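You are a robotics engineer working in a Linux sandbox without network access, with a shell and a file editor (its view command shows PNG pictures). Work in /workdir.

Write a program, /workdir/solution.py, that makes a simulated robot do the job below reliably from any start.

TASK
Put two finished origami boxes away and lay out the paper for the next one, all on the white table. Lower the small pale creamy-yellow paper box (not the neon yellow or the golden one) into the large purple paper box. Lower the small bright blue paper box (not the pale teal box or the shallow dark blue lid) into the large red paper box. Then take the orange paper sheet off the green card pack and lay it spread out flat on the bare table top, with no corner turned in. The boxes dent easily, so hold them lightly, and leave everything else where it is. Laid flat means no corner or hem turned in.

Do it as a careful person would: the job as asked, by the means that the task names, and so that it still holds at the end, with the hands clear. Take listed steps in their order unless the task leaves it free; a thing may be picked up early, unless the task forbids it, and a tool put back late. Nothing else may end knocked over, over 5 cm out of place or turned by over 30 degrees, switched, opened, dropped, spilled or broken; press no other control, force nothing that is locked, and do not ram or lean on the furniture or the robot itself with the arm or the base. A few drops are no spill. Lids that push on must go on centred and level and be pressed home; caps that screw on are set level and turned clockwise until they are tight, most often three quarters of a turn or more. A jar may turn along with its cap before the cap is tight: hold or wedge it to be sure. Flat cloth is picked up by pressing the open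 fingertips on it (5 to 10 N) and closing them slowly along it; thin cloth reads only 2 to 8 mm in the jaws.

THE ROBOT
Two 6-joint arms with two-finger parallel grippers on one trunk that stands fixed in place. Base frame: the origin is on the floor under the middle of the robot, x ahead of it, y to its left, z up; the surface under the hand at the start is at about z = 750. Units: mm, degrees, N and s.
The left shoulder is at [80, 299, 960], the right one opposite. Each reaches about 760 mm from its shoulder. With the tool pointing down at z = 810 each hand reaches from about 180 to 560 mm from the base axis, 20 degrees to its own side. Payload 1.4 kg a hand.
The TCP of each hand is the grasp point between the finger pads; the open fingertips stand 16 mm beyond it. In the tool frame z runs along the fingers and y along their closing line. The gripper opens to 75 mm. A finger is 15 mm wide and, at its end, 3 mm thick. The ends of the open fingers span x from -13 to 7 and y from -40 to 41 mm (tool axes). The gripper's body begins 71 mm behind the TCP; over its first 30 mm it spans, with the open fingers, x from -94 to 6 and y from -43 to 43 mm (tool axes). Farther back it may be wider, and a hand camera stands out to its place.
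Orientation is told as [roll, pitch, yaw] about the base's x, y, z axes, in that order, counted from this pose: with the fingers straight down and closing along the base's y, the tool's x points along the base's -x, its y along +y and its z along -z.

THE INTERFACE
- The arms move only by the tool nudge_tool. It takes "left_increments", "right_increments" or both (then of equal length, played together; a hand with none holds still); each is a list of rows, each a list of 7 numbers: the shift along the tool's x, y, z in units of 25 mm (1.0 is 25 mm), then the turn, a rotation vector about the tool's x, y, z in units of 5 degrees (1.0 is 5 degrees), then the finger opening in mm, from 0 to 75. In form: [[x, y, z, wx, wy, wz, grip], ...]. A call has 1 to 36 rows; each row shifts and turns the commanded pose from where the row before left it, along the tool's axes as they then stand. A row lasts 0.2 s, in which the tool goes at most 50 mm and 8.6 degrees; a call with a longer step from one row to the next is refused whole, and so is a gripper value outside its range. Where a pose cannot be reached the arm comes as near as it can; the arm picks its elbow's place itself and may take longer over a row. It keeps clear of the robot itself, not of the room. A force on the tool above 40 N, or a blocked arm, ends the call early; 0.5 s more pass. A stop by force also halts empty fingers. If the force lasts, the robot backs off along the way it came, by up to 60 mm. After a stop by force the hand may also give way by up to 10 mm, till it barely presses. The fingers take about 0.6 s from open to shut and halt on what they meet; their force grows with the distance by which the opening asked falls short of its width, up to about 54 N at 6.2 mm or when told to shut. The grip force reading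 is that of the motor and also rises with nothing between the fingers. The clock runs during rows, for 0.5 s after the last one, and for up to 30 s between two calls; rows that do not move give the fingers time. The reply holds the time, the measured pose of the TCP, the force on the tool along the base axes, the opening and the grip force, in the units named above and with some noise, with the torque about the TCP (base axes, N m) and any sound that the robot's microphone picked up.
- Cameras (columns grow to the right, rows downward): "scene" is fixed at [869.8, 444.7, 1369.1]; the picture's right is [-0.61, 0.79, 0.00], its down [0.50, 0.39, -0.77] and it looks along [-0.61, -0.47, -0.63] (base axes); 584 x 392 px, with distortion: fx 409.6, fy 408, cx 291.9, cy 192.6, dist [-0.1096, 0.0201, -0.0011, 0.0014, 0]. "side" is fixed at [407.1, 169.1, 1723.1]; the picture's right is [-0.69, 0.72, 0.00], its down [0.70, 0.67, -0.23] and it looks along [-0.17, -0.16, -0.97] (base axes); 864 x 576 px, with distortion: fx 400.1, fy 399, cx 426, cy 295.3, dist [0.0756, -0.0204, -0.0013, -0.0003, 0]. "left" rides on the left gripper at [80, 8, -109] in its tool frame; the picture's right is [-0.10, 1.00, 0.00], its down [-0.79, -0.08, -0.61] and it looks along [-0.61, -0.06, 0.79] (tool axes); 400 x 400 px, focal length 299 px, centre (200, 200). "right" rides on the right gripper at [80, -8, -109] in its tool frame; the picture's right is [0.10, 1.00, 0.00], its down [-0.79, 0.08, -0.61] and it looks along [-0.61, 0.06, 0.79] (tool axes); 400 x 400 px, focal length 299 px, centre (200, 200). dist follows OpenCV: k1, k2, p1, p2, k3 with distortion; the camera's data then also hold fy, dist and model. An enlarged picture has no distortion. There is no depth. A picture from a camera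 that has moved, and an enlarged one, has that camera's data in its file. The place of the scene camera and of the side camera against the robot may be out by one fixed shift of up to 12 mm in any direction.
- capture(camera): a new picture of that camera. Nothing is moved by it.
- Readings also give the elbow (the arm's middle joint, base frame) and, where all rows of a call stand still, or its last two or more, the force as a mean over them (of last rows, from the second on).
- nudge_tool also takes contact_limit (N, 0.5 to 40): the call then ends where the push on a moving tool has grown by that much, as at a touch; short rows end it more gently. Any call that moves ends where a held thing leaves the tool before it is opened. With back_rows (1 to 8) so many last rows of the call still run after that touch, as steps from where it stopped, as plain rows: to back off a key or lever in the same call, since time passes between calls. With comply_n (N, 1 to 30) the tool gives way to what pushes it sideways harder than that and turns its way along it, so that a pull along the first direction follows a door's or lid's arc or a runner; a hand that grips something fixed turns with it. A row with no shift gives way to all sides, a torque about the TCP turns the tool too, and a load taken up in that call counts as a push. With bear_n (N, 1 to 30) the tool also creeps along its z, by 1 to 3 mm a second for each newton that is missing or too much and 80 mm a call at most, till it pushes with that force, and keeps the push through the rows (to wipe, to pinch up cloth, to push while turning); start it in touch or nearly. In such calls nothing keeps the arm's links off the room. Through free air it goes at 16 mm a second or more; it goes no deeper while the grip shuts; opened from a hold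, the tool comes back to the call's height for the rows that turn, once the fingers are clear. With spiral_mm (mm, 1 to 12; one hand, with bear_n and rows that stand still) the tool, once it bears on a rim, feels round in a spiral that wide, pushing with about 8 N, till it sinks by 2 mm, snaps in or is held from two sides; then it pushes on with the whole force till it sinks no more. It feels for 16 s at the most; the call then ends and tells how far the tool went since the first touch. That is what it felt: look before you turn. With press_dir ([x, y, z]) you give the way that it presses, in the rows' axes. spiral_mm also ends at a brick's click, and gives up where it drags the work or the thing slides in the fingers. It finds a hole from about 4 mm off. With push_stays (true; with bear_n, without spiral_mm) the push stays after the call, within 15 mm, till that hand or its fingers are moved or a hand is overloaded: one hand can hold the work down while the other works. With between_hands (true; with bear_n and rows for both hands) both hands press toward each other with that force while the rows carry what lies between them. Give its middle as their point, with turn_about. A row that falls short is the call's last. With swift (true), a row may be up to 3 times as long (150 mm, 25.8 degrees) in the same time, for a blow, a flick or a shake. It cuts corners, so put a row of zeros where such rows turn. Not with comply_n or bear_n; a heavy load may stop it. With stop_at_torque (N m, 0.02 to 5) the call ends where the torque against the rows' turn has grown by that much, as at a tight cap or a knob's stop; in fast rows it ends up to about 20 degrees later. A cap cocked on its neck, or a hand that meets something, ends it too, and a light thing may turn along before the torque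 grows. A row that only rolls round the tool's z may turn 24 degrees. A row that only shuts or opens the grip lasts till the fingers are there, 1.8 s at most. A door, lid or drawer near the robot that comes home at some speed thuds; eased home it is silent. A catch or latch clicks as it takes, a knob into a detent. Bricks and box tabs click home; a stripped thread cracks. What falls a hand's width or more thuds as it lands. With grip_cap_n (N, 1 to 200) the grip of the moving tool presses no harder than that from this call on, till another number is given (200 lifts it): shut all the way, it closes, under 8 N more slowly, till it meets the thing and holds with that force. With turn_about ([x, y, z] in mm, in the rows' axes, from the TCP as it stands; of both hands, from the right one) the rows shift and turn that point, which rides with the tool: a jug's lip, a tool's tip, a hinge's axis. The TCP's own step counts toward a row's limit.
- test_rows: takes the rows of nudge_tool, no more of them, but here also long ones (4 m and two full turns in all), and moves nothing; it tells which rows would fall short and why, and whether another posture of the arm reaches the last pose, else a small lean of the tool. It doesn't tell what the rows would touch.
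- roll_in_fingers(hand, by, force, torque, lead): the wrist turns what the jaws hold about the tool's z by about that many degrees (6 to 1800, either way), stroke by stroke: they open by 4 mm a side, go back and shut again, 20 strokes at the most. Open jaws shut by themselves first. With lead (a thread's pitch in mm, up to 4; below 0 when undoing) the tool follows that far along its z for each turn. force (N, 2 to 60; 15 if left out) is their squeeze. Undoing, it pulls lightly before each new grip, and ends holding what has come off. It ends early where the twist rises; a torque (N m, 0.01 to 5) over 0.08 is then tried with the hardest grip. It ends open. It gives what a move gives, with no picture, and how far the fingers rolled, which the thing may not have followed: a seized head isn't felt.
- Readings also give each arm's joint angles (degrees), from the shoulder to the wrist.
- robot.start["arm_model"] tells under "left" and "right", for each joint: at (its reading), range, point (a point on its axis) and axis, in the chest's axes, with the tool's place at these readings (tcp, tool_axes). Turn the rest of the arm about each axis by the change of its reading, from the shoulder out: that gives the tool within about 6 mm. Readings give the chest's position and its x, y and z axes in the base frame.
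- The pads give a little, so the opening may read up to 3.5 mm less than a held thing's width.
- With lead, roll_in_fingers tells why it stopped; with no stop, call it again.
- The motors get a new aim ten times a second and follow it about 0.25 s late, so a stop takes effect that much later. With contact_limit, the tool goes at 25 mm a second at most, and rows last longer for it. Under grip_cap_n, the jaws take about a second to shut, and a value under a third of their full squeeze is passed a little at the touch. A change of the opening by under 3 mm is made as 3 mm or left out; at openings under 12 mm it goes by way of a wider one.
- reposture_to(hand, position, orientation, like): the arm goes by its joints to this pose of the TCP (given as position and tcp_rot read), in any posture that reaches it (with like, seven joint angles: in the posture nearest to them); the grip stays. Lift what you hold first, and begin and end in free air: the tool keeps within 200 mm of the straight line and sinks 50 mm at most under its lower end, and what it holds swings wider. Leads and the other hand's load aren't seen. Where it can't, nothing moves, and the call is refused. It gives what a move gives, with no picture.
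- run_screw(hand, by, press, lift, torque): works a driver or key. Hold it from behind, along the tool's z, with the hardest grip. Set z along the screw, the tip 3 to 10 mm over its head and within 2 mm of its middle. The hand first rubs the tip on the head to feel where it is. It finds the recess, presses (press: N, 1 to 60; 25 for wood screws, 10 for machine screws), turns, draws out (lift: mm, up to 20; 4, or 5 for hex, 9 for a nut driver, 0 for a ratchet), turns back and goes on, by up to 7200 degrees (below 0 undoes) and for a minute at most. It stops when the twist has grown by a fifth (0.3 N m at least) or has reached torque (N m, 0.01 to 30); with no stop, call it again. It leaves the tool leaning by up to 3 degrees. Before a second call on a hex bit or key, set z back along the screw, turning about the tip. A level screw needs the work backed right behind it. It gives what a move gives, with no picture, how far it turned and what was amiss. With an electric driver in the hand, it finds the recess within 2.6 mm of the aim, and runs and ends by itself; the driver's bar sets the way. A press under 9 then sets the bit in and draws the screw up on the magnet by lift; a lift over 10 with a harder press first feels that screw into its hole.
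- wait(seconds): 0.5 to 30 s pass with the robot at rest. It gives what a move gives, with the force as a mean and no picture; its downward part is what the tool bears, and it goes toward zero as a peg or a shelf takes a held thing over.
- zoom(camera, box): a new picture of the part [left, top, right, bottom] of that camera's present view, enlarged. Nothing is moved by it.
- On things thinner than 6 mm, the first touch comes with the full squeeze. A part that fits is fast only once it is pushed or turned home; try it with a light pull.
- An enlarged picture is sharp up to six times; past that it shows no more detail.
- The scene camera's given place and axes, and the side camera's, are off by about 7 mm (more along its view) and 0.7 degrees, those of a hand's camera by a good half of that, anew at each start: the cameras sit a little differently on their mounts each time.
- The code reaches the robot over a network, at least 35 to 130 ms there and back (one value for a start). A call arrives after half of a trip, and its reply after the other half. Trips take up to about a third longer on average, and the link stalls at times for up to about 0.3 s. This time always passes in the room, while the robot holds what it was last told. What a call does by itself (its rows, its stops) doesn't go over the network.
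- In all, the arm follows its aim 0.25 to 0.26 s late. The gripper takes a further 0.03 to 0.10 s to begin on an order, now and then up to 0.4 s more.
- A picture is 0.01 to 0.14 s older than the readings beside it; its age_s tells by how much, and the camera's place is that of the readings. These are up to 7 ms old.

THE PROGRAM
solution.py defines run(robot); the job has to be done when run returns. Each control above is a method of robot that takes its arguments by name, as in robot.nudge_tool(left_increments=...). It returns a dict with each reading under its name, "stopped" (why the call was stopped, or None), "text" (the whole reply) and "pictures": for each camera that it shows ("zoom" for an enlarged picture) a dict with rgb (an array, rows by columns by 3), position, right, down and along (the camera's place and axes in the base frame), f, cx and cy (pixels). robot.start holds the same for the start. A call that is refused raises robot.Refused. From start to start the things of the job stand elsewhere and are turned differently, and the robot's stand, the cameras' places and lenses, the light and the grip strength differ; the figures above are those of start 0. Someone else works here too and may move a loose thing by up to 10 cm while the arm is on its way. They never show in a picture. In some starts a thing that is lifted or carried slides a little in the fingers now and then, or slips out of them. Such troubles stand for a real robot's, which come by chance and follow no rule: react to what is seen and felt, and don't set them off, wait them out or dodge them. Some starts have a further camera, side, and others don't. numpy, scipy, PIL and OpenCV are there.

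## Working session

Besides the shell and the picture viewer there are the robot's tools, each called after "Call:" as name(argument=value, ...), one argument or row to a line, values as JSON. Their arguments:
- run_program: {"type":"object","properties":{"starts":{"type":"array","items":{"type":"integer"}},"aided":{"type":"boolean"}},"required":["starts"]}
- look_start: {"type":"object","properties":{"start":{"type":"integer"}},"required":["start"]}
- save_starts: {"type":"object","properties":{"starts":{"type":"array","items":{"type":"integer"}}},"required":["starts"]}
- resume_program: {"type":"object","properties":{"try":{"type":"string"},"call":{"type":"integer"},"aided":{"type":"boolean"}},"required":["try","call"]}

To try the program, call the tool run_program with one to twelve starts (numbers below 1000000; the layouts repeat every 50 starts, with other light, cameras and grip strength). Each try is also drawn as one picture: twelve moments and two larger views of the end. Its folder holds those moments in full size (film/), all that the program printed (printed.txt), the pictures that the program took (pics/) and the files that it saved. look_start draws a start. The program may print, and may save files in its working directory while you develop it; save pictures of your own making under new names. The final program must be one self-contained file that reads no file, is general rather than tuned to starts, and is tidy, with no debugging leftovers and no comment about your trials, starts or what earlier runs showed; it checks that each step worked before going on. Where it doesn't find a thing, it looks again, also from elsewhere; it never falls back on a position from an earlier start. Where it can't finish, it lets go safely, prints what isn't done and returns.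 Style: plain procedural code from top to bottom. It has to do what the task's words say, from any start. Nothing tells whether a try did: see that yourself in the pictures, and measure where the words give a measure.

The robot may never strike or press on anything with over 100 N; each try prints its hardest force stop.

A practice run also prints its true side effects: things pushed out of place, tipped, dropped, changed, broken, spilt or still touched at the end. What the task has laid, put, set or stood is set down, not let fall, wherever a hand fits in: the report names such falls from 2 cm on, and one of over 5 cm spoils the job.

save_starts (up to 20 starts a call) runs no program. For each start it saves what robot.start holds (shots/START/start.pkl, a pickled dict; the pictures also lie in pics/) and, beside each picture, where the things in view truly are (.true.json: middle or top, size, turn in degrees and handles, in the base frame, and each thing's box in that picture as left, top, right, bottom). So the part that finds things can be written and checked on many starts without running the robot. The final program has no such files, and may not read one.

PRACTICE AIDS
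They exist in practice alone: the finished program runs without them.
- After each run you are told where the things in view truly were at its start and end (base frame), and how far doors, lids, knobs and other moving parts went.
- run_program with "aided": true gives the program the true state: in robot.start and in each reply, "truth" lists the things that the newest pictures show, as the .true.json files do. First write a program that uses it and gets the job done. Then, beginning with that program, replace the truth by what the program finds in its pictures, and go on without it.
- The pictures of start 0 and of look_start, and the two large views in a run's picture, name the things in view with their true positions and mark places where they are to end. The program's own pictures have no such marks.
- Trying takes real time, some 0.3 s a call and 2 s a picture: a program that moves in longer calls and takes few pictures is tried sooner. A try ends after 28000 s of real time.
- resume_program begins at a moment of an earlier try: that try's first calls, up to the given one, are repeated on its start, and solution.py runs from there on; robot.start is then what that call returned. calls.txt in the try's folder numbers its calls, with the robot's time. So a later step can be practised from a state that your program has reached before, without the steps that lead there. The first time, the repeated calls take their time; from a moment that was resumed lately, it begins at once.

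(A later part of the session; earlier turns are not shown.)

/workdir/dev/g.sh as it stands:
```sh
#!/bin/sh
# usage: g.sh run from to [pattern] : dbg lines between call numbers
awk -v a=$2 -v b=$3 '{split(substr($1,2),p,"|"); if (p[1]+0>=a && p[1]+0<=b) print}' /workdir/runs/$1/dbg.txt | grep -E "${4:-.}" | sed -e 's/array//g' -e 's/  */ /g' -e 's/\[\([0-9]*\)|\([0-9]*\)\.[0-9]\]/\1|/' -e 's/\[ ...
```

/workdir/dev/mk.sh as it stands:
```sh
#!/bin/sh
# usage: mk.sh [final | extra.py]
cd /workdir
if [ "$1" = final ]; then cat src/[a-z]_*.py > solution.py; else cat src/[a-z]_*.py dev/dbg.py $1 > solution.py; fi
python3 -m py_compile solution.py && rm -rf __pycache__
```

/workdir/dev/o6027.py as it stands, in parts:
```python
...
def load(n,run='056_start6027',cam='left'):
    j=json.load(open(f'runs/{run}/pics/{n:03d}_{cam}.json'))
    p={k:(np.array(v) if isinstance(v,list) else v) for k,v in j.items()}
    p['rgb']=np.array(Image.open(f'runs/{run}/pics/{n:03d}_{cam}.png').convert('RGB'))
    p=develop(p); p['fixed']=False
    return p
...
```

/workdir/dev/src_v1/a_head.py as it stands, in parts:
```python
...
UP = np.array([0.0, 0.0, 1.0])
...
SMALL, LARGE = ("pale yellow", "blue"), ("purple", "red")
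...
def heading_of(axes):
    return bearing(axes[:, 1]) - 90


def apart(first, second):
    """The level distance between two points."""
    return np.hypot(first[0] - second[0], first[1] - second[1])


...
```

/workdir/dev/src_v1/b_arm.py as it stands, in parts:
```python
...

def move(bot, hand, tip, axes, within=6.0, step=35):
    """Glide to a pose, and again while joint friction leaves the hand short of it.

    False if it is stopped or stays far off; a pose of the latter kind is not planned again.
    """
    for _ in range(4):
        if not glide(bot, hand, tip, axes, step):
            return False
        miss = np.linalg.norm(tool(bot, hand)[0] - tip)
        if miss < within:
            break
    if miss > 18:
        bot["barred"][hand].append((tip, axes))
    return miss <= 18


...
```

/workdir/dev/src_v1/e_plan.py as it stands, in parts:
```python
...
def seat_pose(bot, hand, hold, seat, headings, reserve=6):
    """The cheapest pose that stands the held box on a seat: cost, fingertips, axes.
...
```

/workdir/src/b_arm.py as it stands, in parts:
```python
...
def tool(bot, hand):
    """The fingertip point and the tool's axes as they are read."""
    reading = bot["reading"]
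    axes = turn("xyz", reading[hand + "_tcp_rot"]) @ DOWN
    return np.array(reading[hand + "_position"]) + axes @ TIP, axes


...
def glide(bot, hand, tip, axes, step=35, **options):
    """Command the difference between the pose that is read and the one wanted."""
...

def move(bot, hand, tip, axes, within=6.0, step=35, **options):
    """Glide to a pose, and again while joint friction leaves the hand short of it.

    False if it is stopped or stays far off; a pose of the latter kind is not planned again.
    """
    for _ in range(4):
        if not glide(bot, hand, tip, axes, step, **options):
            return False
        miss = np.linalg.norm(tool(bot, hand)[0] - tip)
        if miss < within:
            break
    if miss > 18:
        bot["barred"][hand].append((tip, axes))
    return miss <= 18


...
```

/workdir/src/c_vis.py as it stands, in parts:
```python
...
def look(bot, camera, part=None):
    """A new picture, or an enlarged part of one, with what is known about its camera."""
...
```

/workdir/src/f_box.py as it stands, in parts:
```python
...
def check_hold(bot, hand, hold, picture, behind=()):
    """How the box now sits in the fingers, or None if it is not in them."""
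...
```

```bash
cd /workdir; cat runs/061_start5019/printed.txt | cut -c1-220; sh dev/g.sh 061_start5019 33 71 "." 190 | grep -v "glide" | head -70
```

```text
The left hand: stopped in row 3 (left hand): the force on the tool changed by as much as was asked; the commanded pose now lies on the row's line, as far along as the tool got
The left hand: stopped in row 2 (left hand): the force on the tool changed by as much as was asked; the commanded pose now lies on the row's line, as far along as the tool got
The left hand: stopped in row 5 (left hand): the force on the tool changed by as much as was asked; the commanded pose now lies on the row's line, as far along as the tool got
33| hold #6 tip in box [5.6 -26.8 9.8] pitch 41 F 4.9 py [591.3 -329.2 818.4] yaw -17 up [6.5 3.7] m 0.97 s 0.92 TRUE [590.0, -331.0] yaw -20 tilt 0 z [834.0, 860.0]
33| LIFT ok
35| move r [620.5 -23.5 840.9] err [1.7 1.7 2.4] [-0.3 -0.4 -0.4] 
36| hold #7 tip in box [6.7 -25.9 10.4] pitch 41 F 5.3 py [606.9 0. 832.7] yaw 21 up [-0.3 0.] m 0.97 s 0.92 TRUE [600.0, 2.0] yaw 19 tilt 6 z [842.0, 876.0]
36| follow #7 purple [625.4 3.3 735.5] yaw 24 up [1.7 3.9] m 0.98 s 0.79 TRUE [626.0, 15.0] yaw 21 tilt 0 z [750.0, 786.0]
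36| OFFSET top true [-26. -13. 96.] tilt 0 kept [-30. -10.4 71.1] naive/plumb (([-18.6, -3.3, 97.2]), ([-21.5, -9.9, 96.2]), ([1.7, 3.9]), ([97.9, 79.4]))
36| follow #7 purple [625.4 3.3 735.5] yaw 24 up [1.7 3.9] m 0.98 s 0.79 TRUE [626.0, 15.0] yaw 21 tilt 0 z [750.0, 786.0]
36| LOWER False held
36| LOWER False held
40| move r [611.8 -27. 901.5] err [-1.1 0.1 2.9] [-0.1 0.1 -0.1] 
42| move r [609.5 -13.9 907.5] err [0.7 0.9 1.8] [-0.1 -0.1 0.2] 
43| hold #10 tip in box [6.6 -26.1 10.] pitch 41 F 5.0 py [595.4 9.5 899.3] yaw 19 up [-0.2 -0.1] m 0.98 s 0.92 TRUE [588.0, 13.0] yaw 18 tilt 7 z [907.0, 941.0]
43| follow #10 purple [624.4 -3.6 737.9] yaw 26 up [1.9 3.8] m 0.96 s 0.18 TRUE [626.0, 15.0] yaw 21 tilt 0 z [750.0, 786.0]
43| OFFSET top true [-38. -2. 161.] tilt 0 kept [-33. -0.4 162.7] naive/plumb (([-29. , 13.1, 161.5]), ([-34.4, 2.3, 160.9]), ([1.9, 3.8]), ([96.4, 17.6]))
43| follow #10 None
43| LOWER False held
44| move r [609.7 -14.4 872.] err [-0.3 0.7 4.1] [0.3 -0.3 0.4] 
45| hold #11 tip in box [6.7 -26.1 9.7] pitch 41 F 4.5 py [594.6 8.8 866.3] yaw 19 up [-0.3 -0.1] m 0.98 s 0.92 TRUE [587.0, 13.0] yaw 18 tilt 7 z [875.0, 909.0]
45| follow #11 purple [623.7 -1.7 737.6] yaw 24 up [0.3 3.8] m 0.98 s 0.45 TRUE [626.0, 15.0] yaw 21 tilt 0 z [750.0, 786.0]
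45| OFFSET top true [-39. -2. 129.] tilt 0 kept [-31.1 -10.1 108.8] naive/plumb (([-29.1, 10.5, 128.7]), ([-29.9, 1.9, 129.]), ([0.3, 3.8]), ([97.5, 45.4]))
45| follow #11 purple [623.7 -1.7 737.6] yaw 24 up [0.3 3.8] m 0.98 s 0.45 TRUE [626.0, 15.0] yaw 21 tilt 0 z [750.0, 786.0]
45| LOWER False held
47| move r [410.2 -215.5 829.2] err [0.2 -0.9 0.1] [0.1 -0.1 -0.3] 
48| hold #12 tip in box [6.3 -26.3 10.3] pitch 41 F 4.7 py [391.8 -196.9 819.] yaw 30 up [-0.3 0.1] m 0.97 s 0.92 TRUE [386.0, -196.0] yaw 29 tilt 5 z [831.0, 863.0]
51| move r [437.8 -198.3 813.8] err [0.6 0.7 -0.4] [0.3 -0.1 -0.1] 
52| hold #13 tip in box [6.2 -26. 10.] pitch 41 F 5.0 py [420. -178.2 803.3] yaw 30 up [-0.2 0.1] m 0.97 s 0.92 TRUE [414.0, -178.0] yaw 28 tilt 5 z [816.0, 848.0]
54| move r [437.7 -198.1 806.5] err [1.4 0.1 0.2] [-0. -0.2 -0.] 
55| hold #14 tip in box [6.3 -26.7 10.2] pitch 41 F 4.4 py [420.3 -178.1 796.4] yaw 30 up [-0.2 -0.] m 0.97 s 0.92 TRUE [414.0, -177.0] yaw 28 tilt 5 z [809.0, 841.0]
55| LOWER True held
60| hold #15 tip in box [5.8 -26.5 10.4] pitch 41 F 5.0 py [420.4 -178.5 772.8] yaw 30 up [0.1 -0.6] m 0.98 s 0.93 TRUE [414.0, -178.0] yaw 28 tilt 6 z [786.0, 818.0]
61| move r [437.5 -198.8 763.9] err [0.8 -0.1 0.1] [-0.4 -0.1 -0.] 
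61| SETDOWN True
62| fingers 6.5 6.8 0.1
64| move r [437.2 -199.3 813.1] err [0.2 -0.2 0.7] [-0.1 -0.1 -0.1] 
65| fingers 26 25.9 0.1
66| move r [437.5 -199.5 860.] err [-1.5 0.5 -1.5] [-0.1 0.1 -0.1] 
67| move r [260. -440. 1040.] err [1.7 3.8 2.3] [-0.4 -0.8 0.1] 
71| follow #19 purple [624.3 15.4 761.9] yaw 20 up [0. 0.1] m 0.99 s 1.00 TRUE [626.0, 15.0] yaw 21 tilt 0 z [750.0, 786.0]
71| INSIDE 0.00 -0.075
71| follow #19 purple [635.9 10.1 767.] yaw 21 up [-0.1 -0.3] m 0.98 s 1.00 TRUE [626.0, 15.0] yaw 21 tilt 0 z [750.0, 786.0]
71| INSIDE 0.00 -0.029
71| STOWED False False TRUE [415.0, -179.0] yaw 27 tilt 0 z [750.0, 775.0]
71| find py [426.5 -183.4 753.8] yaw 27 up [-0.5 0.1] m 0.89 s 0.94 TRUE [415.0, -179.0] yaw 27 tilt 0 z [750.0, 775.0]
71| PLAN py left h -63 side -1 lean 44 cost 0.85 ('purple', ([636.9, 10.4, 761.6]))
```

```bash
cd /workdir; cat runs/061_start5042/printed.txt | cut -c1-220; sh dev/g.sh 061_start5042 0 999 "LOWER|STOPPED|SETDOWN|LIFT|PLAN|STOWED" 190 | head -50
```

```text
The left hand: stopped in row 3 (left hand): the held thing left the tool; the commanded pose is now the measured one
The left hand: stopped in row 2 (left hand): the held thing left the tool; the commanded pose is now the measured one
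The left hand: stopped in row 2 (left hand): the held thing left the tool; the commanded pose is now the measured one
The left hand: stopped in row 2 (left hand): the held thing left the tool; the commanded pose is now the measured one
The left hand: stopped in row 2 (left hand): the held thing left the tool; the commanded pose is now the measured one
4| PLAN py right h -19 side -1 lean 24 cost 0.23 ('pale yellow', ([420., -180., 750.]))
33| LIFT ok
42| LOWER True held
49| SETDOWN True
59| STOWED False False TRUE [418.0, -184.0] yaw -31 tilt 0 z [750.0, 775.0]
59| PLAN py left h -30 side 1 lean 44 cost 0.77 ('purple', ([661.1, 140.3, 756.5]))
71| move l [438. -170.9 827.7] err [-1.1 0.9 -8.7] [-0.1 0.7 0.2] STOPPED stopped in row 3 (left hand): the held thing left the tool; the commanded pose is now the measured one
72| move l [436.9 -170. 827.7] err [-2.2 0.2 -9.] [-0.1 0.3 0.2] STOPPED stopped in row 2 (left hand): the held thing left the tool; the commanded pose is now the measured one
75| LIFT ok
77| move l [626.8 151.9 836.] err [-0.1 -0.9 -1.1] [0.1 0.2 -0.1] STOPPED stopped in row 2 (left hand): the held thing left the tool; the commanded pose is now the measured one
78| LOWER False held
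80| move l [626.7 151. 865.3] err [-0.6 -0.5 -2.2] [-0.2 0.3 0.2] STOPPED stopped in row 2 (left hand): the held thing left the tool; the commanded pose is now the measured one
83| move l [650.2 163.7 816.2] err [-21.4 -13.1 58.9] [0.3 0.8 -0.6] STOPPED stopped in row 2 (left hand): the held thing left the tool; the commanded pose is now the measured one
84| LOWER False held
101| LOWER True held
107| SETDOWN True
117| STOWED True True TRUE [649.0, 141.0] yaw 20 tilt 0 z [751.0, 777.0]
119| PLAN blue right h 70 side 1 lean 12 cost 0.08 ('red', ([425.6, -30.1, 749.9]))
142| LIFT ok
155| LOWER True held
162| SETDOWN True
172| STOWED True True TRUE [419.0, -37.0] yaw -11 tilt 0 z [751.0, 777.0]
```

```bash
cd /workdir; ls runs/056_start6027 runs/059_start6027; grep -n "nudge" runs/056_start6027/calls.txt | sed -n 60,110p | cut -c1-250 | head -50
```

```text
runs/056_start6027:
calls.txt
film
film.png
pics
printed.txt
solution.py

runs/059_start6027:
calls.txt
film
film.png
pics
printed.txt
solution.py
78:78 105.7 s nudge_tool
80:80 107.6 s nudge_tool
82:82 109.3 s nudge_tool
84:84 110.5 s nudge_tool
85:85 111.5 s nudge_tool
86:86 112.4 s nudge_tool
87:87 113.4 s nudge_tool
88:88 114.6 s nudge_tool
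89:89 115.4 s nudge_tool
90:90 117.2 s nudge_tool
91:91 118.5 s nudge_tool
92:92 119.5 s nudge_tool
93:93 120.5 s nudge_tool
94:94 121.4 s nudge_tool
95:95 122.4 s nudge_tool
96:96 124.2 s nudge_tool
97:97 127.2 s nudge_tool
98:98 128.7 s nudge_tool
100:100 133.2 s nudge_tool
102:102 134.4 s nudge_tool
106:106 135.9 s nudge_tool
107:107 136.9 s nudge_tool
109:109 138.1 s nudge_tool
111:111 145.1 s nudge_tool
113:113 146.8 s nudge_tool
114:114 147.8 s nudge_tool
116:116 149.1 s nudge_tool
117:117 150.1 s nudge_tool
119:119 152.0 s nudge_tool
120:120 153.0 s nudge_tool
122:122 154.7 s nudge_tool
123:123 155.7 s nudge_tool
124:124 158.7 s nudge_tool
125:125 160.1 s nudge_tool
126:126 161.1 s nudge_tool
127:127 162.8 s nudge_tool
128:128 165.8 s nudge_tool
133:133 169.9 s nudge_tool
134:134 170.9 s nudge_tool
136:136 173.8 s nudge_tool
137:137 174.9 s nudge_tool
139:139 176.6 s nudge_tool
140:140 177.6 s nudge_tool
142:142 179.3 s nudge_tool
143:143 180.3 s nudge_tool
145:145 181.4 s nudge_tool
146:146 182.2 s nudge_tool
147:147 183.5 s nudge_tool
148:148 186.7 s nudge_tool
149:149 187.9 s nudge_tool
```

```bash
cd /workdir; grep -h "glide z" runs/06[01]_*/dbg.txt | awk '{print $(NF-0), $0}' | awk '{for(i=1;i<=NF;i++) if($i=="Fz") print $(i+1)}' | sort -n | awk '{a[NR]=$1} END {print NR, a[1], a[int(NR*0.05)], a[int(NR*0.5)], a[int(NR*0.95)], a[NR-3], a[NR-2], a[NR-1], a[NR]}'; grep -h "glide z" runs/06[01]_*/dbg.txt | awk '{for(i=1;i<=NF;i++) if($i=="Fz" && $(i+1)>3.5) print}'; sh dev/g.sh 061_start5009 0 999 "LOWER|STOPPED|SETDOWN|glide z 7" 150
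```

```text
321 -4.4 -2.4 0.6 2.3 3.0 3.0 3.3 3.3
39| LOWER True held
42| glide z 798 rad 1.2 tan 1.1 dz 7.5 Fz 1.5 
43| glide z 792 rad 2.9 tan -0.7 dz 5.4 Fz 1.7 
45| glide z 773 rad -2.9 tan -0.9 dz 18.6 Fz -1.3 STOP
45| move r [483. 88.8 773.1] err [-1.5 -2.6 18.6] [-0.1 0. 0.3] STOPPED stopped in row 2 (right hand): the force on the tool changed by as much as was
45| SETDOWN False
57| LOWER True held
60| glide z 798 rad 0.6 tan 0.9 dz 2.2 Fz 1.5 
61| glide z 792 rad -1.0 tan 0.1 dz -0.7 Fz 1.6 
63| glide z 773 rad -1.8 tan -0.7 dz -1.5 Fz 0.2 STOP
63| move r [483.3 88. 772.6] err [-0.9 -1.8 -1.5] [-0.4 0.4 0.1] STOPPED stopped in row 5 (right hand): the force on the tool changed by as much as wa
63| SETDOWN True
102| LOWER True held
105| glide z 795 rad -1.4 tan 0.2 dz 1.8 Fz 0.1 
106| glide z 789 rad 2.0 tan 0.0 dz 4.1 Fz 2.2 
108| glide z 770 rad -4.9 tan -1.1 dz -3.2 Fz -0.6 STOP
108| move r [402. -13.5 770.3] err [-3. -4. -3.2] [0.9 1. -0.2] STOPPED stopped in row 6 (right hand): the force on the tool changed by as much as was
108| SETDOWN True
```

```bash
cd /workdir; sed -n '/^def set_down/,/^def contents/p' dev/src_v1/f_box.py; cat > dev/fz.py <<'E'
import pickle, glob, numpy as np
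out=[]
for f in sorted(glob.glob('runs/0[4-6]*/log.pkl')):
    try: L=pickle.load(open(f,'rb'))
    except Exception as e: continue
    for e in L:
        if e['cam'] in ('left','right') and 'reading' in e:
            h=e['cam']; r=e['reading']
            if r[h+'_grip_width']<6:
                out.append((r[h+'_force'][2], f.split('/')[1], e['n'], r[h+'_joint angles'][3], r[h+'_position'][2]))
a=np.array([o[0] for o in out]); print(len(a), np.percentile(a,[0,1,50,99,99.9,100]))
for o in sorted(out)[-12:]: print(o)
E
timeout 500 python3 dev/fz.py
```

```text
def set_down(bot, hand, hold, seat):
    """Lower the box from just above its seat, with a look on the way.

    If it may have slipped, the fingers end higher, so as not to press on its rim.
    """
    heading = heading_of(tool(bot, hand)[1])
    _, tip, axes = seat_pose(bot, hand, hold, seat, [heading], reserve=0)
    going = move(bot, hand, tip + UP * 20, axes, 2.0, step=8)
    hold = check_hold(bot, hand, hold, look(bot, hand), behind=LARGE)
    if hold:
        cost, *pose = seat_pose(bot, hand, hold, seat, [heading], reserve=0)
        tip, axes = pose if np.isfinite(cost) else (tip, axes)
    move(bot, hand, tip + UP * (0 if going and hold else 12), axes, 2.0, step=8)


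def deliver(bot, hand, hold, goal, origin, seat, pictures):
    """Stand the held box on its goal, or else on a bare spot or where it was, and let go."""
    for attempt in range(7):
        hold, reached = line_up(bot, hand, hold, goal)
        if hold is None:
            print(f"The {origin['name']} box is no longer in the fingers.")
            break
        if reached:
            set_down(bot, hand, hold, reached)
            break
        if goal["name"] == seat["name"] and attempt < 3:
            goal = bot["things"][seat["name"]]
            if attempt == 1:
                views = [look(bot, camera) for camera in bot["lens"]]
                goal = best_of(views, seat["name"]) or goal
        elif attempt < 5:
            grasp = {"hand": hand, "hold": hold, "cost": 0}
            goal = plan_halfway(bot, [grasp], hold["name"], seat, pictures)[2] or origin
        else:
            goal = origin
    withdraw(bot, hand)


def contents(picture, name, seat):
962 [-4.5    -2.8     0.1     3.      3.8078  4.    ]
(3.0, '044_start3040', 122, 113.2, 804.8)
(3.0, '045_start4005', 44, 142.0, 797.0)
(3.0, '061_start5002', 106, 129.1, 797.4)
(3.2, '046_start4105', 47, 136.4, 819.4)
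(3.3, '043_start2105', 44, 125.2, 795.5)
(3.3, '045_start4019', 114, 96.6, 795.8)
(3.3, '045_start4019', 180, 146.9, 790.6)
(3.6, '045_start4019', 537, 100.0, 792.9)
(3.6, '048_start4219', 42, 141.0, 792.1)
(3.8, '045_start4019', 729, 147.1, 790.2)
(3.8, '045_start4069', 53, 141.0, 794.2)
(4.0, '046_start4169', 61, 138.1, 818.2)
```

```bash
cd /workdir; python3 - <<'E'
import re
p='src/f_box.py'; s=open(p).read()
a=s.index('def set_down'); b=s.index('def deliver')
s=s[:a]+'''def sink(bot, hand, tip, axes, heights):
    """Come down over a pose in short steps; False if the hand meets something or strays.

    Each step makes up for what joint friction did to the last.
    """
    for height in heights:
        glide(bot, hand, tip + UP * height, axes, 8)
        if bot["reading"][hand + "_force"][2] > 7:
            return False
    return apart(tool(bot, hand)[0], tip) < 6


def set_down(bot, hand, hold, seat):
    """Lower the box from just above its seat; False if it is still held and not down.

    If it may have slipped out on the way, the fingers end higher, so as not to press on it.
    """
    heading = heading_of(tool(bot, hand)[1])
    _, tip, axes = seat_pose(bot, hand, hold, seat, [heading], reserve=0)
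    if not sink(bot, hand, tip, axes, (37, 31, 25, 19)):
        return False
    hold = check_hold(bot, hand, hold, look(bot, hand), behind=LARGE)
    if hold:
        cost, *pose = seat_pose(bot, hand, hold, seat, [heading], reserve=0)
        tip, axes = pose if np.isfinite(cost) else (tip, axes)
    sink(bot, hand, tip, axes, (13, 7, 1, 0) if hold else (12,))
    return hold is None or tool(bot, hand)[0][2] < tip[2] + 10


'''+s[b:]
open(p,'w').write(s)
p='src/b_arm.py'; s=open(p).read()
s=s.replace('def move(bot, hand, tip, axes, within=6.0, step=35, **options):','def move(bot, hand, tip, axes, within=6.0, step=35):').replace('if not glide(bot, hand, tip, axes, step, **options):','if not glide(bot, hand, tip, axes, step):')
open(p,'w').write(s)
E
diff -r dev/src_v1 src; grep -n "contact_limit" src/*; cat dev/desc.py; sh dev/mk.sh dev/x_box.py
```

```text
diff -r dev/src_v1/c_vis.py src/c_vis.py
274c274
< def follow(picture, thing, behind=()):
---
> def follow(picture, thing, behind=(), least=0.45):
286c286
<     return fit if merit(fit) > 0.45 else None
---
>     return fit if merit(fit) > least else None
diff -r dev/src_v1/f_box.py src/f_box.py
92c92,101
< def line_up(bot, hand, hold, seat):
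---
> def plumb(seat, box):
>     """Where a seat lies for the arm that holds a box over it.
> 
>     The table is level, so the tilt that the hand sees in the seat is the play of its own wrist.
>     """
>     swing = spin(np.degrees(np.cross(seat["axes"][:, 2], UP)))
>     return dict(seat, at=box["at"] + swing @ (seat["at"] - box["at"]))
> 
> 
> def line_up(bot, hand, hold, seat, higher):
95,96c104,106
<     The seat is a large box, or a bare spot named after the held box. Returns how the box
<     is held (None if it has slipped out) and the seat as last seen (None if not reached).
---
>     The seat is a large box, or a bare spot named after the held box; from higher up, less of
>     it is hidden at the first look. Returns how the box is held (None if it has slipped out)
>     and the seat as last seen (None if not reached).
102c112
<     hover = tip + UP * (CARRY_HEIGHT - TABLE) - axes[:, 2] * [50, 50, 0]
---
>     hover = tip + UP * (CARRY_HEIGHT - TABLE + higher) - axes[:, 2] * [50, 50, 0]
110c120,121
<             seen = follow(picture, seat, behind=others(seat["name"]))
---
>             seen = follow(picture, seat, others(seat["name"]), least=0.35 if step else 0.45)
>             seen = seen and plumb(seen, held_box(bot, hand, hold))
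124a136,147
> def sink(bot, hand, tip, axes, heights):
>     """Come down over a pose in short steps; False if the hand meets something or strays.
> 
>     Each step makes up for what joint friction did to the last.
>     """
>     for height in heights:
>         glide(bot, hand, tip + UP * height, axes, 8)
>         if bot["reading"][hand + "_force"][2] > 7:
>             return False
>     return apart(tool(bot, hand)[0], tip) < 6
> 
> 
126c149
<     """Lower the box from just above its seat, with a look on the way.
---
>     """Lower the box from just above its seat; False if it is still held and not down.
128c151
<     If it may have slipped, the fingers end higher, so as not to press on its rim.
---
>     If it may have slipped out on the way, the fingers end higher, so as not to press on it.
132c155,156
<     going = move(bot, hand, tip + UP * 20, axes, 2.0, step=8)
---
>     if not sink(bot, hand, tip, axes, (37, 31, 25, 19)):
>         return False
137c161,162
<     move(bot, hand, tip + UP * (0 if going and hold else 12), axes, 2.0, step=8)
---
>     sink(bot, hand, tip, axes, (13, 7, 1, 0) if hold else (12,))
>     return hold is None or tool(bot, hand)[0][2] < tip[2] + 10
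142,143c167,168
<     for attempt in range(7):
<         hold, reached = line_up(bot, hand, hold, goal)
---
>     for attempt, higher in enumerate((0, 35, 70, 35, 0, 0, 0)):
>         hold, reached = line_up(bot, hand, hold, goal, higher)
147,148c172
<         if reached:
<             set_down(bot, hand, hold, reached)
---
>         if reached and set_down(bot, hand, hold, reached):
import re,glob,sys,numpy as np
for f in sorted(glob.glob('/workdir/runs/'+sys.argv[1]+'*/dbg.txt')):
    L=open(f).read().splitlines(); on=False
    for l in L:
        if 'LOWER True' in l: on=True; out=[]
        elif 'LOWER False' in l: print(f.split('/')[-2][9:],'LOWER False')
        elif on and 'glide z' in l:
            m=re.search(r'rad (\S+) tan (\S+) dz (\S+) Fz (\S+)',l); out.append('%.0f/%.0f%s'%(np.hypot(float(m[1]),float(m[2])),float(m[3]),'!F'+m[4] if 'STOP' in l else ''))
        elif on and 'OFFSET LOW' in l: out.append(re.search(r'true \[[^\]]*\] tilt \d+',l)[0].replace('  ',' '))
        elif on and 'SETDOWN' in l: print(f.split('/')[-2][9:],' '.join(out),l.split()[-1]); on=False
```

Call:
run_program(
  starts=[5019,5009,5042,6027,5046,5035],
  aided=true,
)

```text
start 5019: the program ran to its end; ended at 244 s after 174 calls; force stops 0; side effects: none; picture: runs/062_start5019/film.png
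truly, at the start (base frame, mm): pale yellow paper box middle [589.0, -332.0, 788.0], turned -110.0 degrees; purple large paper box middle [626.0, 15.0, 768.0], turned 21.0 degrees; blue paper box middle [565.0, -306.0, 763.0], turned -109.0 degrees; red large paper box middle [452.0, -32.0, 768.0], turned -177.0 degrees; orange paper sheet middle [198.0, -382.0, 763.0], its own corners [[191.0, -276.0, 763.0], [92.0, -389.0, 763.0], [205.0, -488.0, 763.0], [304.0, -374.0, 763.0]], 100% lying open; white craft table top [346.0, -417.0, 750.0], turned -135.0 degrees; sealed card pack middle [198.0, -382.0, 756.0], turned -135.0 degrees; pale green paper sheet middle [403.0, -473.0, 751.0], its own corners [[407.0, -367.0, 752.0], [297.0, -469.0, 754.0], [398.0, -579.0, 750.0], [509.0, -478.0, 750.0]], 100% lying open; pale teal paper box middle [546.0, -529.0, 788.0], turned -93.0 degrees; green paper box middle [514.0, -559.0, 763.0], turned -166.0 degrees; golden yellow paper box middle [440.0, -627.0, 763.0], turned -180.0 degrees; hot pink paper box middle [571.0, -487.0, 763.0], turned -152.0 degrees; neon yellow paper box middle [606.0, -377.0, 763.0], turned -107.0 degrees; bone folder middle [194.0, -697.0, 753.0], turned -51.0 degrees
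truly, at the end (base frame, mm): pale yellow paper box middle [624.0, 20.0, 764.0], turned -68.0 degrees; purple large paper box middle [619.0, 17.0, 768.0], turned 24.0 degrees; blue paper box middle [447.0, -38.0, 764.0], turned -88.0 degrees; red large paper box middle [445.0, -34.0, 768.0], turned -179.0 degrees; orange paper sheet middle [198.0, -382.0, 763.0], its own corners [[191.0, -276.0, 763.0], [92.0, -389.0, 763.0], [205.0, -488.0, 763.0], [304.0, -374.0, 763.0]], 100% lying open; white craft table top [346.0, -417.0, 750.0], turned -135.0 degrees; sealed card pack middle [198.0, -382.0, 756.0], turned -135.0 degrees; pale green paper sheet middle [403.0, -473.0, 751.0], its own corners [[407.0, -367.0, 752.0], [297.0, -469.0, 754.0], [398.0, -579.0, 750.0], [509.0, -478.0, 750.0]], 100% lying open; bone folder middle [194.0, -697.0, 753.0], turned -51.0 degrees; golden yellow paper box middle [440.0, -627.0, 763.0], turned -180.0 degrees; pale teal paper box middle [546.0, -529.0, 788.0], turned -93.0 degrees; green paper box middle [514.0, -559.0, 763.0], turned -166.0 degrees; hot pink paper box middle [571.0, -487.0, 763.0], turned -152.0 degrees

start 5009: the program ran to its end; ended at 156 s after 122 calls; force stops 0; side effects: none; picture: runs/062_start5009/film.png
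truly, at the start (base frame, mm): pale yellow paper box middle [589.0, -191.0, 788.0], turned -110.0 degrees; purple large paper box middle [500.0, 60.0, 768.0], turned -38.0 degrees; blue paper box middle [565.0, -165.0, 763.0], turned -109.0 degrees; red large paper box middle [398.0, 4.0, 768.0], turned -167.0 degrees; orange paper sheet middle [198.0, -240.0, 763.0], its own corners [[191.0, -135.0, 763.0], [92.0, -248.0, 763.0], [205.0, -346.0, 763.0], [304.0, -233.0, 763.0]], 100% lying open; white craft table top [346.0, -276.0, 750.0], turned -135.0 degrees; pale green paper sheet middle [403.0, -332.0, 751.0], its own corners [[407.0, -226.0, 752.0], [297.0, -328.0, 754.0], [398.0, -438.0, 750.0], [509.0, -337.0, 750.0]], 100% lying open; sealed card pack middle [198.0, -240.0, 756.0], turned -135.0 degrees; pale teal paper box middle [546.0, -388.0, 788.0], turned -93.0 degrees; green paper box middle [514.0, -418.0, 763.0], turned -166.0 degrees; golden yellow paper box middle [440.0, -486.0, 763.0], turned -180.0 degrees; hot pink paper box middle [571.0, -346.0, 763.0], turned -152.0 degrees; neon yellow paper box middle [606.0, -236.0, 763.0], turned -107.0 degrees; bone folder middle [194.0, -555.0, 753.0], turned -51.0 degrees; coat button middle [629.0, -49.0, 752.0], turned -106.0 degrees; coat button middle [654.0, 11.0, 752.0], turned -69.0 degrees
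truly, at the end (base frame, mm): pale yellow paper box middle [502.0, 58.0, 764.0], turned -38.0 degrees; purple large paper box middle [500.0, 60.0, 768.0], turned -38.0 degrees; blue paper box middle [398.0, 2.0, 764.0], turned -78.0 degrees; red large paper box middle [397.0, 1.0, 768.0], turned -167.0 degrees; orange paper sheet middle [198.0, -240.0, 763.0], its own corners [[191.0, -135.0, 763.0], [92.0, -248.0, 763.0], [205.0, -346.0, 763.0], [304.0, -233.0, 763.0]], 100% lying open; white craft table top [346.0, -276.0, 750.0], turned -135.0 degrees; bone folder middle [194.0, -555.0, 753.0], turned -51.0 degrees; pale green paper sheet middle [403.0, -332.0, 751.0], its own corners [[407.0, -226.0, 752.0], [297.0, -328.0, 754.0], [398.0, -438.0, 750.0], [509.0, -337.0, 750.0]], 100% lying open; golden yellow paper box middle [440.0, -486.0, 763.0], turned -180.0 degrees; sealed card pack middle [198.0, -240.0, 756.0], turned -135.0 degrees; rubber stamp middle [283.0, -707.0, 789.0], turned -125.0 degrees; green paper box middle [514.0, -418.0, 763.0], turned -166.0 degrees; pale teal paper box middle [546.0, -388.0, 788.0], turned -93.0 degrees; glue stick cap middle [382.0, -778.0, 830.0], turned -135.0 degrees; hot pink paper box middle [571.0, -346.0, 763.0], turned -152.0 degrees

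start 5042: the program ran to its end; ended at 250 s after 175 calls; force stops 0; side effects: none; picture: runs/062_start5042/film.png
truly, at the start (base frame, mm): pale yellow paper box middle [589.0, -262.0, 788.0], turned -110.0 degrees; purple large paper box middle [655.0, 140.0, 768.0], turned 25.0 degrees; blue paper box middle [565.0, -235.0, 763.0], turned -109.0 degrees; red large paper box middle [421.0, -30.0, 768.0], turned 81.0 degrees; orange paper sheet middle [198.0, -311.0, 763.0], its own corners [[191.0, -205.0, 763.0], [92.0, -319.0, 763.0], [205.0, -417.0, 763.0], [304.0, -304.0, 763.0]], 100% lying open; white craft table top [347.0, -346.0, 750.0], turned -135.0 degrees; sealed card pack middle [198.0, -311.0, 756.0], turned -135.0 degrees; pale green paper sheet middle [403.0, -403.0, 751.0], its own corners [[407.0, -297.0, 752.0], [297.0, -398.0, 754.0], [398.0, -509.0, 750.0], [509.0, -407.0, 750.0]], 100% lying open; pale teal paper box middle [546.0, -458.0, 788.0], turned -93.0 degrees; neon yellow paper box middle [606.0, -306.0, 763.0], turned -107.0 degrees; hot pink paper box middle [571.0, -416.0, 763.0], turned -152.0 degrees; green paper box middle [514.0, -488.0, 763.0], turned -166.0 degrees; golden yellow paper box middle [441.0, -557.0, 763.0], turned -180.0 degrees; coat button middle [629.0, -120.0, 752.0], turned -106.0 degrees; coat button middle [686.0, -177.0, 752.0], turned -48.0 degrees
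truly, at the end (base frame, mm): pale yellow paper box middle [650.0, 140.0, 764.0], turned 21.0 degrees; purple large paper box middle [650.0, 144.0, 768.0], turned 22.0 degrees; blue paper box middle [418.0, -37.0, 764.0], turned -100.0 degrees; red large paper box middle [417.0, -31.0, 768.0], turned 81.0 degrees; orange paper sheet middle [198.0, -311.0, 763.0], its own corners [[191.0, -205.0, 763.0], [92.0, -319.0, 763.0], [205.0, -417.0, 763.0], [304.0, -304.0, 763.0]], 100% lying open; white craft table top [347.0, -346.0, 750.0], turned -135.0 degrees; sealed card pack middle [198.0, -311.0, 756.0], turned -135.0 degrees; pale green paper sheet middle [403.0, -403.0, 751.0], its own corners [[407.0, -297.0, 752.0], [297.0, -398.0, 754.0], [398.0, -509.0, 750.0], [509.0, -407.0, 750.0]], 100% lying open; bone folder middle [195.0, -626.0, 753.0], turned -51.0 degrees; golden yellow paper box middle [441.0, -557.0, 763.0], turned -180.0 degrees; green paper box middle [514.0, -488.0, 763.0], turned -166.0 degrees; pale teal paper box middle [546.0, -458.0, 788.0], turned -93.0 degrees; hot pink paper box middle [571.0, -416.0, 763.0], turned -152.0 degrees; rubber stamp middle [283.0, -778.0, 789.0], turned -125.0 degrees
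The left hand: stopped in row 18 (left hand): the held thing left the tool; the commanded pose is now the measured one

start 6027: the program ran to its end; ended at 159 s after 123 calls; force stops 0; side effects: none; picture: runs/062_start6027/film.png
truly, at the start (base frame, mm): pale yellow paper box middle [602.0, 231.0, 788.0], turned -65.0 degrees; purple large paper box middle [317.0, 256.0, 768.0], turned 109.0 degrees; blue paper box middle [566.0, 233.0, 763.0], turned -64.0 degrees; red large paper box middle [355.0, 107.0, 768.0], turned -31.0 degrees; orange paper sheet middle [360.0, -80.0, 763.0], its own corners [[280.0, -10.0, 763.0], [290.0, -160.0, 763.0], [440.0, -150.0, 763.0], [430.0, 0.0, 763.0]], 100% lying open; white craft table top [490.0, 0.0, 750.0], turned -90.0 degrees; sealed card pack middle [360.0, -80.0, 756.0], turned -90.0 degrees; coat button middle [530.0, 360.0, 752.0], turned -61.0 degrees; coat button middle [505.0, 420.0, 752.0], turned -24.0 degrees; coat button middle [490.0, 500.0, 752.0], turned -19.0 degrees; coat button middle [570.0, 410.0, 752.0], turned -77.0 degrees; coat button middle [540.0, 470.0, 752.0], turned -40.0 degrees; pale green paper sheet middle [570.0, 0.0, 751.0], its own corners [[498.0, 78.0, 752.0], [492.0, -72.0, 754.0], [641.0, -78.0, 750.0], [648.0, 72.0, 750.0]], 100% lying open; coat button middle [610.0, 360.0, 752.0], turned -3.0 degrees; coat button middle [600.0, 465.0, 752.0], turned -56.0 degrees; neon yellow paper box middle [646.0, 212.0, 763.0], turned -62.0 degrees
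truly, at the end (base frame, mm): pale yellow paper box middle [312.0, 256.0, 764.0], turned -160.0 degrees; purple large paper box middle [317.0, 256.0, 768.0], turned 109.0 degrees; blue paper box middle [355.0, 107.0, 764.0], turned -119.0 degrees; red large paper box middle [353.0, 109.0, 768.0], turned -31.0 degrees; orange paper sheet middle [360.0, -80.0, 763.0], its own corners [[280.0, -10.0, 763.0], [290.0, -160.0, 763.0], [440.0, -150.0, 763.0], [430.0, 0.0, 763.0]], 100% lying open; white craft table top [490.0, 0.0, 750.0], turned -90.0 degrees; coat button middle [490.0, 500.0, 752.0], turned -19.0 degrees; coat button middle [505.0, 420.0, 752.0], turned -24.0 degrees; coat button middle [530.0, 360.0, 752.0], turned -61.0 degrees; coat button middle [540.0, 470.0, 752.0], turned -40.0 degrees; eraser middle [530.0, 560.0, 756.0], turned -70.0 degrees; coat button middle [570.0, 410.0, 752.0], turned -77.0 degrees

start 5046: the program ran to its end; ended at 204 s after 163 calls; force stops 0; side effects: none; picture: runs/062_start5046/film.png
truly, at the start (base frame, mm): pale yellow paper box middle [554.0, -226.0, 788.0], turned -110.0 degrees; purple large paper box middle [566.0, 234.0, 768.0], turned -110.0 degrees; blue paper box middle [530.0, -200.0, 763.0], turned -109.0 degrees; red large paper box middle [356.0, -34.0, 768.0], turned 80.0 degrees; orange paper sheet middle [163.0, -276.0, 763.0], its own corners [[155.0, -170.0, 763.0], [57.0, -283.0, 763.0], [170.0, -382.0, 763.0], [268.0, -268.0, 763.0]], 100% lying open; white craft table top [311.0, -311.0, 750.0], turned -135.0 degrees; pale green paper sheet middle [367.0, -367.0, 751.0], its own corners [[372.0, -261.0, 752.0], [262.0, -363.0, 754.0], [363.0, -473.0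, 750.0], [473.0, -372.0, 750.0]], 100% lying open; sealed card pack middle [163.0, -276.0, 756.0], turned -135.0 degrees; pale teal paper box middle [511.0, -423.0, 788.0], turned -93.0 degrees; neon yellow paper box middle [571.0, -271.0, 763.0], turned -107.0 degrees; hot pink paper box middle [536.0, -381.0, 763.0], turned -152.0 degrees; green paper box middle [478.0, -453.0, 763.0], turned -166.0 degrees; golden yellow paper box middle [405.0, -521.0, 763.0], turned -180.0 degrees; coat button middle [594.0, -85.0, 752.0], turned -106.0 degrees; coat button middle [651.0, -141.0, 752.0], turned -48.0 degrees; coat button middle [619.0, -25.0, 752.0], turned -69.0 degrees
truly, at the end (base frame, mm): pale yellow paper box middle [561.0, 232.0, 764.0], turned -23.0 degrees; purple large paper box middle [560.0, 235.0, 768.0], turned -112.0 degrees; blue paper box middle [356.0, -36.0, 764.0], turned -99.0 degrees; red large paper box middle [355.0, -31.0, 768.0], turned 82.0 degrees; orange paper sheet middle [163.0, -276.0, 763.0], its own corners [[155.0, -170.0, 763.0], [57.0, -283.0, 763.0], [170.0, -382.0, 763.0], [268.0, -268.0, 763.0]], 100% lying open; white craft table top [311.0, -311.0, 750.0], turned -135.0 degrees; pale green paper sheet middle [367.0, -367.0, 751.0], its own corners [[372.0, -261.0, 752.0], [262.0, -363.0, 754.0], [363.0, -473.0, 750.0], [473.0, -372.0, 750.0]], 100% lying open; golden yellow paper box middle [405.0, -521.0, 763.0], turned -180.0 degrees; sealed card pack middle [163.0, -276.0, 756.0], turned -135.0 degrees; bone folder middle [159.0, -590.0, 753.0], turned -51.0 degrees; green paper box middle [478.0, -453.0, 763.0], turned -166.0 degrees; pale teal paper box middle [511.0, -423.0, 788.0], turned -93.0 degrees;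 hot pink paper box middle [536.0, -381.0, 763.0], turned -152.0 degrees; rubber stamp middle [248.0, -742.0, 789.0], turned -125.0 degrees; white paper lid middle [530.0, -615.0, 759.0], turned -144.0 degrees

start 5035: the program ran to its end; ended at 133 s after 96 calls; force stops 0; side effects: none; picture: runs/062_start5035/film.png
truly, at the start (base frame, mm): pale yellow paper box middle [624.0, -226.0, 788.0], turned -110.0 degrees; purple large paper box middle [468.0, 110.0, 768.0], turned 101.0 degrees; blue paper box middle [600.0, -200.0, 763.0], turned -109.0 degrees; red large paper box middle [469.0, -64.0, 768.0], turned -136.0 degrees; orange paper sheet middle [233.0, -276.0, 763.0], its own corners [[226.0, -170.0, 763.0], [128.0, -283.0, 763.0], [241.0, -382.0, 763.0], [339.0, -268.0, 763.0]], 100% lying open; white craft table top [382.0, -311.0, 750.0], turned -135.0 degrees; sealed card pack middle [233.0, -276.0, 756.0], turned -135.0 degrees; pale green paper sheet middle [438.0, -367.0, 751.0], its own corners [[443.0, -261.0, 752.0], [332.0, -363.0, 754.0], [434.0, -473.0, 750.0], [544.0, -372.0, 750.0]], 100% lying open; pale teal paper box middle [582.0, -423.0, 788.0], turned -93.0 degrees; neon yellow paper box middle [642.0, -271.0, 763.0], turned -107.0 degrees; green paper box middle [549.0, -453.0, 763.0], turned -166.0 degrees; hot pink paper box middle [606.0, -381.0, 763.0], turned -152.0 degrees; golden yellow paper box middle [476.0, -521.0, 763.0], turned -180.0 degrees; coat button middle [665.0, -85.0, 752.0], turned -106.0 degrees; bone folder middle [230.0, -590.0, 753.0], turned -51.0 degrees
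truly, at the end (base frame, mm): pale yellow paper box middle [464.0, 110.0, 764.0], turned -87.0 degrees; purple large paper box middle [468.0, 111.0, 768.0], turned 101.0 degrees; blue paper box middle [465.0, -67.0, 764.0], turned -46.0 degrees; red large paper box middle [470.0, -67.0, 768.0], turned -135.0 degrees; orange paper sheet middle [233.0, -276.0, 763.0], its own corners [[226.0, -170.0, 763.0], [128.0, -283.0, 763.0], [241.0, -382.0, 763.0], [339.0, -268.0, 763.0]], 100% lying open; white craft table top [382.0, -311.0, 750.0], turned -135.0 degrees; bone folder middle [230.0, -590.0, 753.0], turned -51.0 degrees; sealed card pack middle [233.0, -276.0, 756.0], turned -135.0 degrees; pale green paper sheet middle [438.0, -367.0, 751.0], its own corners [[443.0, -261.0, 752.0], [332.0, -363.0, 754.0], [434.0, -473.0, 750.0], [544.0, -372.0, 750.0]], 100% lying open; golden yellow paper box middle [476.0, -521.0, 763.0], turned -180.0 degrees; rubber stamp middle [318.0, -742.0, 789.0], turned -125.0 degrees; green paper box middle [549.0, -453.0, 763.0], turned -166.0 degrees; pale teal paper box middle [582.0, -423.0, 788.0], turned -93.0 degrees
```

```bash
cd /workdir; python3 dev/desc.py 062; grep -h -E "=== |STOWED" runs/062*/dbg.txt | cut -c1-100
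```

```text
5009 1/3 2/6 2/8 0/1 true [ 0. -2. 26.] tilt 0 1/-3 1/4 1/2 0/1 True
5009 6/4 2/1 1/5 1/1 true [ 0. -1. 26.] tilt 0 3/-2 1/1 2/3 2/0 True
5019 LOWER False
5019 LOWER False
5019 LOWER False
5019 LOWER False
5019 1/1 1/0 1/-2 1/1 2/-0 1/-0 1/-0 0/0 True
5019 1/7 4/14 1/-3 1/-1 true [ 0. 5. 24.] tilt 0 1/-0 1/2 0/-1 0/-0 True
5019 1/-0 2/2 2/2 2/-3 true [-1. -5. 21.] tilt 0 0/0 1/1 1/0 2/-2 True
5035 1/2 1/3 1/2 1/-1 true [-2. 2. 21.] tilt 0 2/-2 2/1 1/2 0/-0 True
5035 2/3 2/1 1/-1 1/1 true [-1. -1. 25.] tilt 0 1/-0 1/0 0/-1 2/-2 True
5042 2/-0 1/-0 1/0 1/0 3/-3 3/-1 2/1 4/2 True
5042 LOWER False
5042 1/-0 3/6 2/7 2/7 true [ 1. -3. 30.] tilt 0 2/-3 1/1 1/0 0/-1 True
5042 3/4 2/5 3/6 4/-5 true [-1. -8. 21.] tilt 0 1/0 2/2 0/1 1/-1 True
5046 1/1 1/-1 0/1 1/4 2/3 1/-0 1/-1 1/-0 True
5046 0/2 2/0 1/-2 1/2 true [ 0. -3. 25.] tilt 0 1/0 1/1 1/-1 1/-1 True
5046 1/1 1/1 1/-2 1/1 true [ 2. -2. 26.] tilt 0 1/-1 3/1 4/-2 2/-1 True
6027 3/3 0/1 1/0 0/0 true [-1. -1. 25.] tilt 0 0/-0 1/1 1/0 1/-1 True
6027 LOWER False
6027 LOWER False
6027 1/4 2/2 1/1 0/-1 true [ 3. -1. 23.] tilt 0 1/1 3/-2 0/0 4/1 True
[69|89.7] STOWED True True TRUE [502.0, 58.0] yaw -38 tilt 0 z [751.0, 777.0]
[69|89.7] === STOW pale yellow True
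[122|154.7] STOWED True True TRUE [398.0, 2.0] yaw 12 tilt 0 z [751.0, 777.0]
[122|154.7] === STOW blue True
[68|102.2] STOWED False False TRUE [415.0, -177.0] yaw 28 tilt 0 z [750.0, 775.0]
[123|180.3] STOWED True True TRUE [624.0, 20.0] yaw 22 tilt 0 z [751.0, 777.0]
[123|180.3] === STOW pale yellow True
[174|243.4] STOWED True True TRUE [447.0, -38.0] yaw 2 tilt 0 z [751.0, 777.0]
[174|243.4] === STOW blue True
[53|76.5] STOWED True True TRUE [464.0, 110.0] yaw 3 tilt 0 z [751.0, 777.0]
[53|76.5] === STOW pale yellow True
[96|132.6] STOWED True True TRUE [465.0, -67.0] yaw 44 tilt 0 z [751.0, 777.0]
[96|132.6] === STOW blue True
[60|95.1] STOWED False False TRUE [420.0, -183.0] yaw -33 tilt 0 z [750.0, 775.0]
[112|170.0] STOWED True True TRUE [650.0, 140.0] yaw 21 tilt 0 z [751.0, 777.0]
[112|170.0] === STOW pale yellow True
[175|247.9] STOWED True True TRUE [418.0, -37.0] yaw -10 tilt 0 z [751.0, 777.0]
[175|247.9] === STOW blue True
[57|76.3] STOWED False False TRUE [462.0, 33.0] yaw 4 tilt 0 z [750.0, 775.0]
[106|137.7] STOWED True True TRUE [561.0, 232.0] yaw -23 tilt 0 z [751.0, 777.0]
[106|137.7] === STOW pale yellow True
[163|203.1] STOWED True True TRUE [356.0, -36.0] yaw -9 tilt 0 z [751.0, 777.0]
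[163|203.1] === STOW blue True
[58|78.0] STOWED True True TRUE [312.0, 256.0] yaw 20 tilt 0 z [751.0, 777.0]
[58|78.0] === STOW pale yellow True
[123|158.0] STOWED True True TRUE [355.0, 107.0] yaw -29 tilt 0 z [751.0, 777.0]
[123|158.0] === STOW blue True
```

```bash
cd /workdir; sh dev/mk.sh final; wc -l solution.py; awk 'length>100' solution.py | wc -l; python3 -m pyflakes solution.py 2>&1 | head; python3 - <<'E'
import ast,re
s=open('/workdir/solution.py').read(); t=ast.parse(s)
names=[n.name for n in t.body if isinstance(n,ast.FunctionDef)]
for n in t.body:
    if isinstance(n,ast.Assign):
        names+=[x.id for tg in n.targets for x in ast.walk(tg) if isinstance(x,ast.Name)]
print([n for n in names if len(re.findall(r'\b'+n+r'\b',s))<2])
import collections; print([k for k,v in collections.Counter(names).items() if v>1])
E
grep -n -i -E "truth|dbg|dlog|open\(|pickle|start [0-9]|trial" solution.py; md5sum solution.py; cp solution.py dev/final_v2.py; rm -rf dev/src_v2; cp -r src dev/src_v2
```

```text
1468 solution.py
0
python3.13: No module named pyflakes
[]
[]
0aaf10f93c39b8b2030d58f0d15d7f58  solution.py
```

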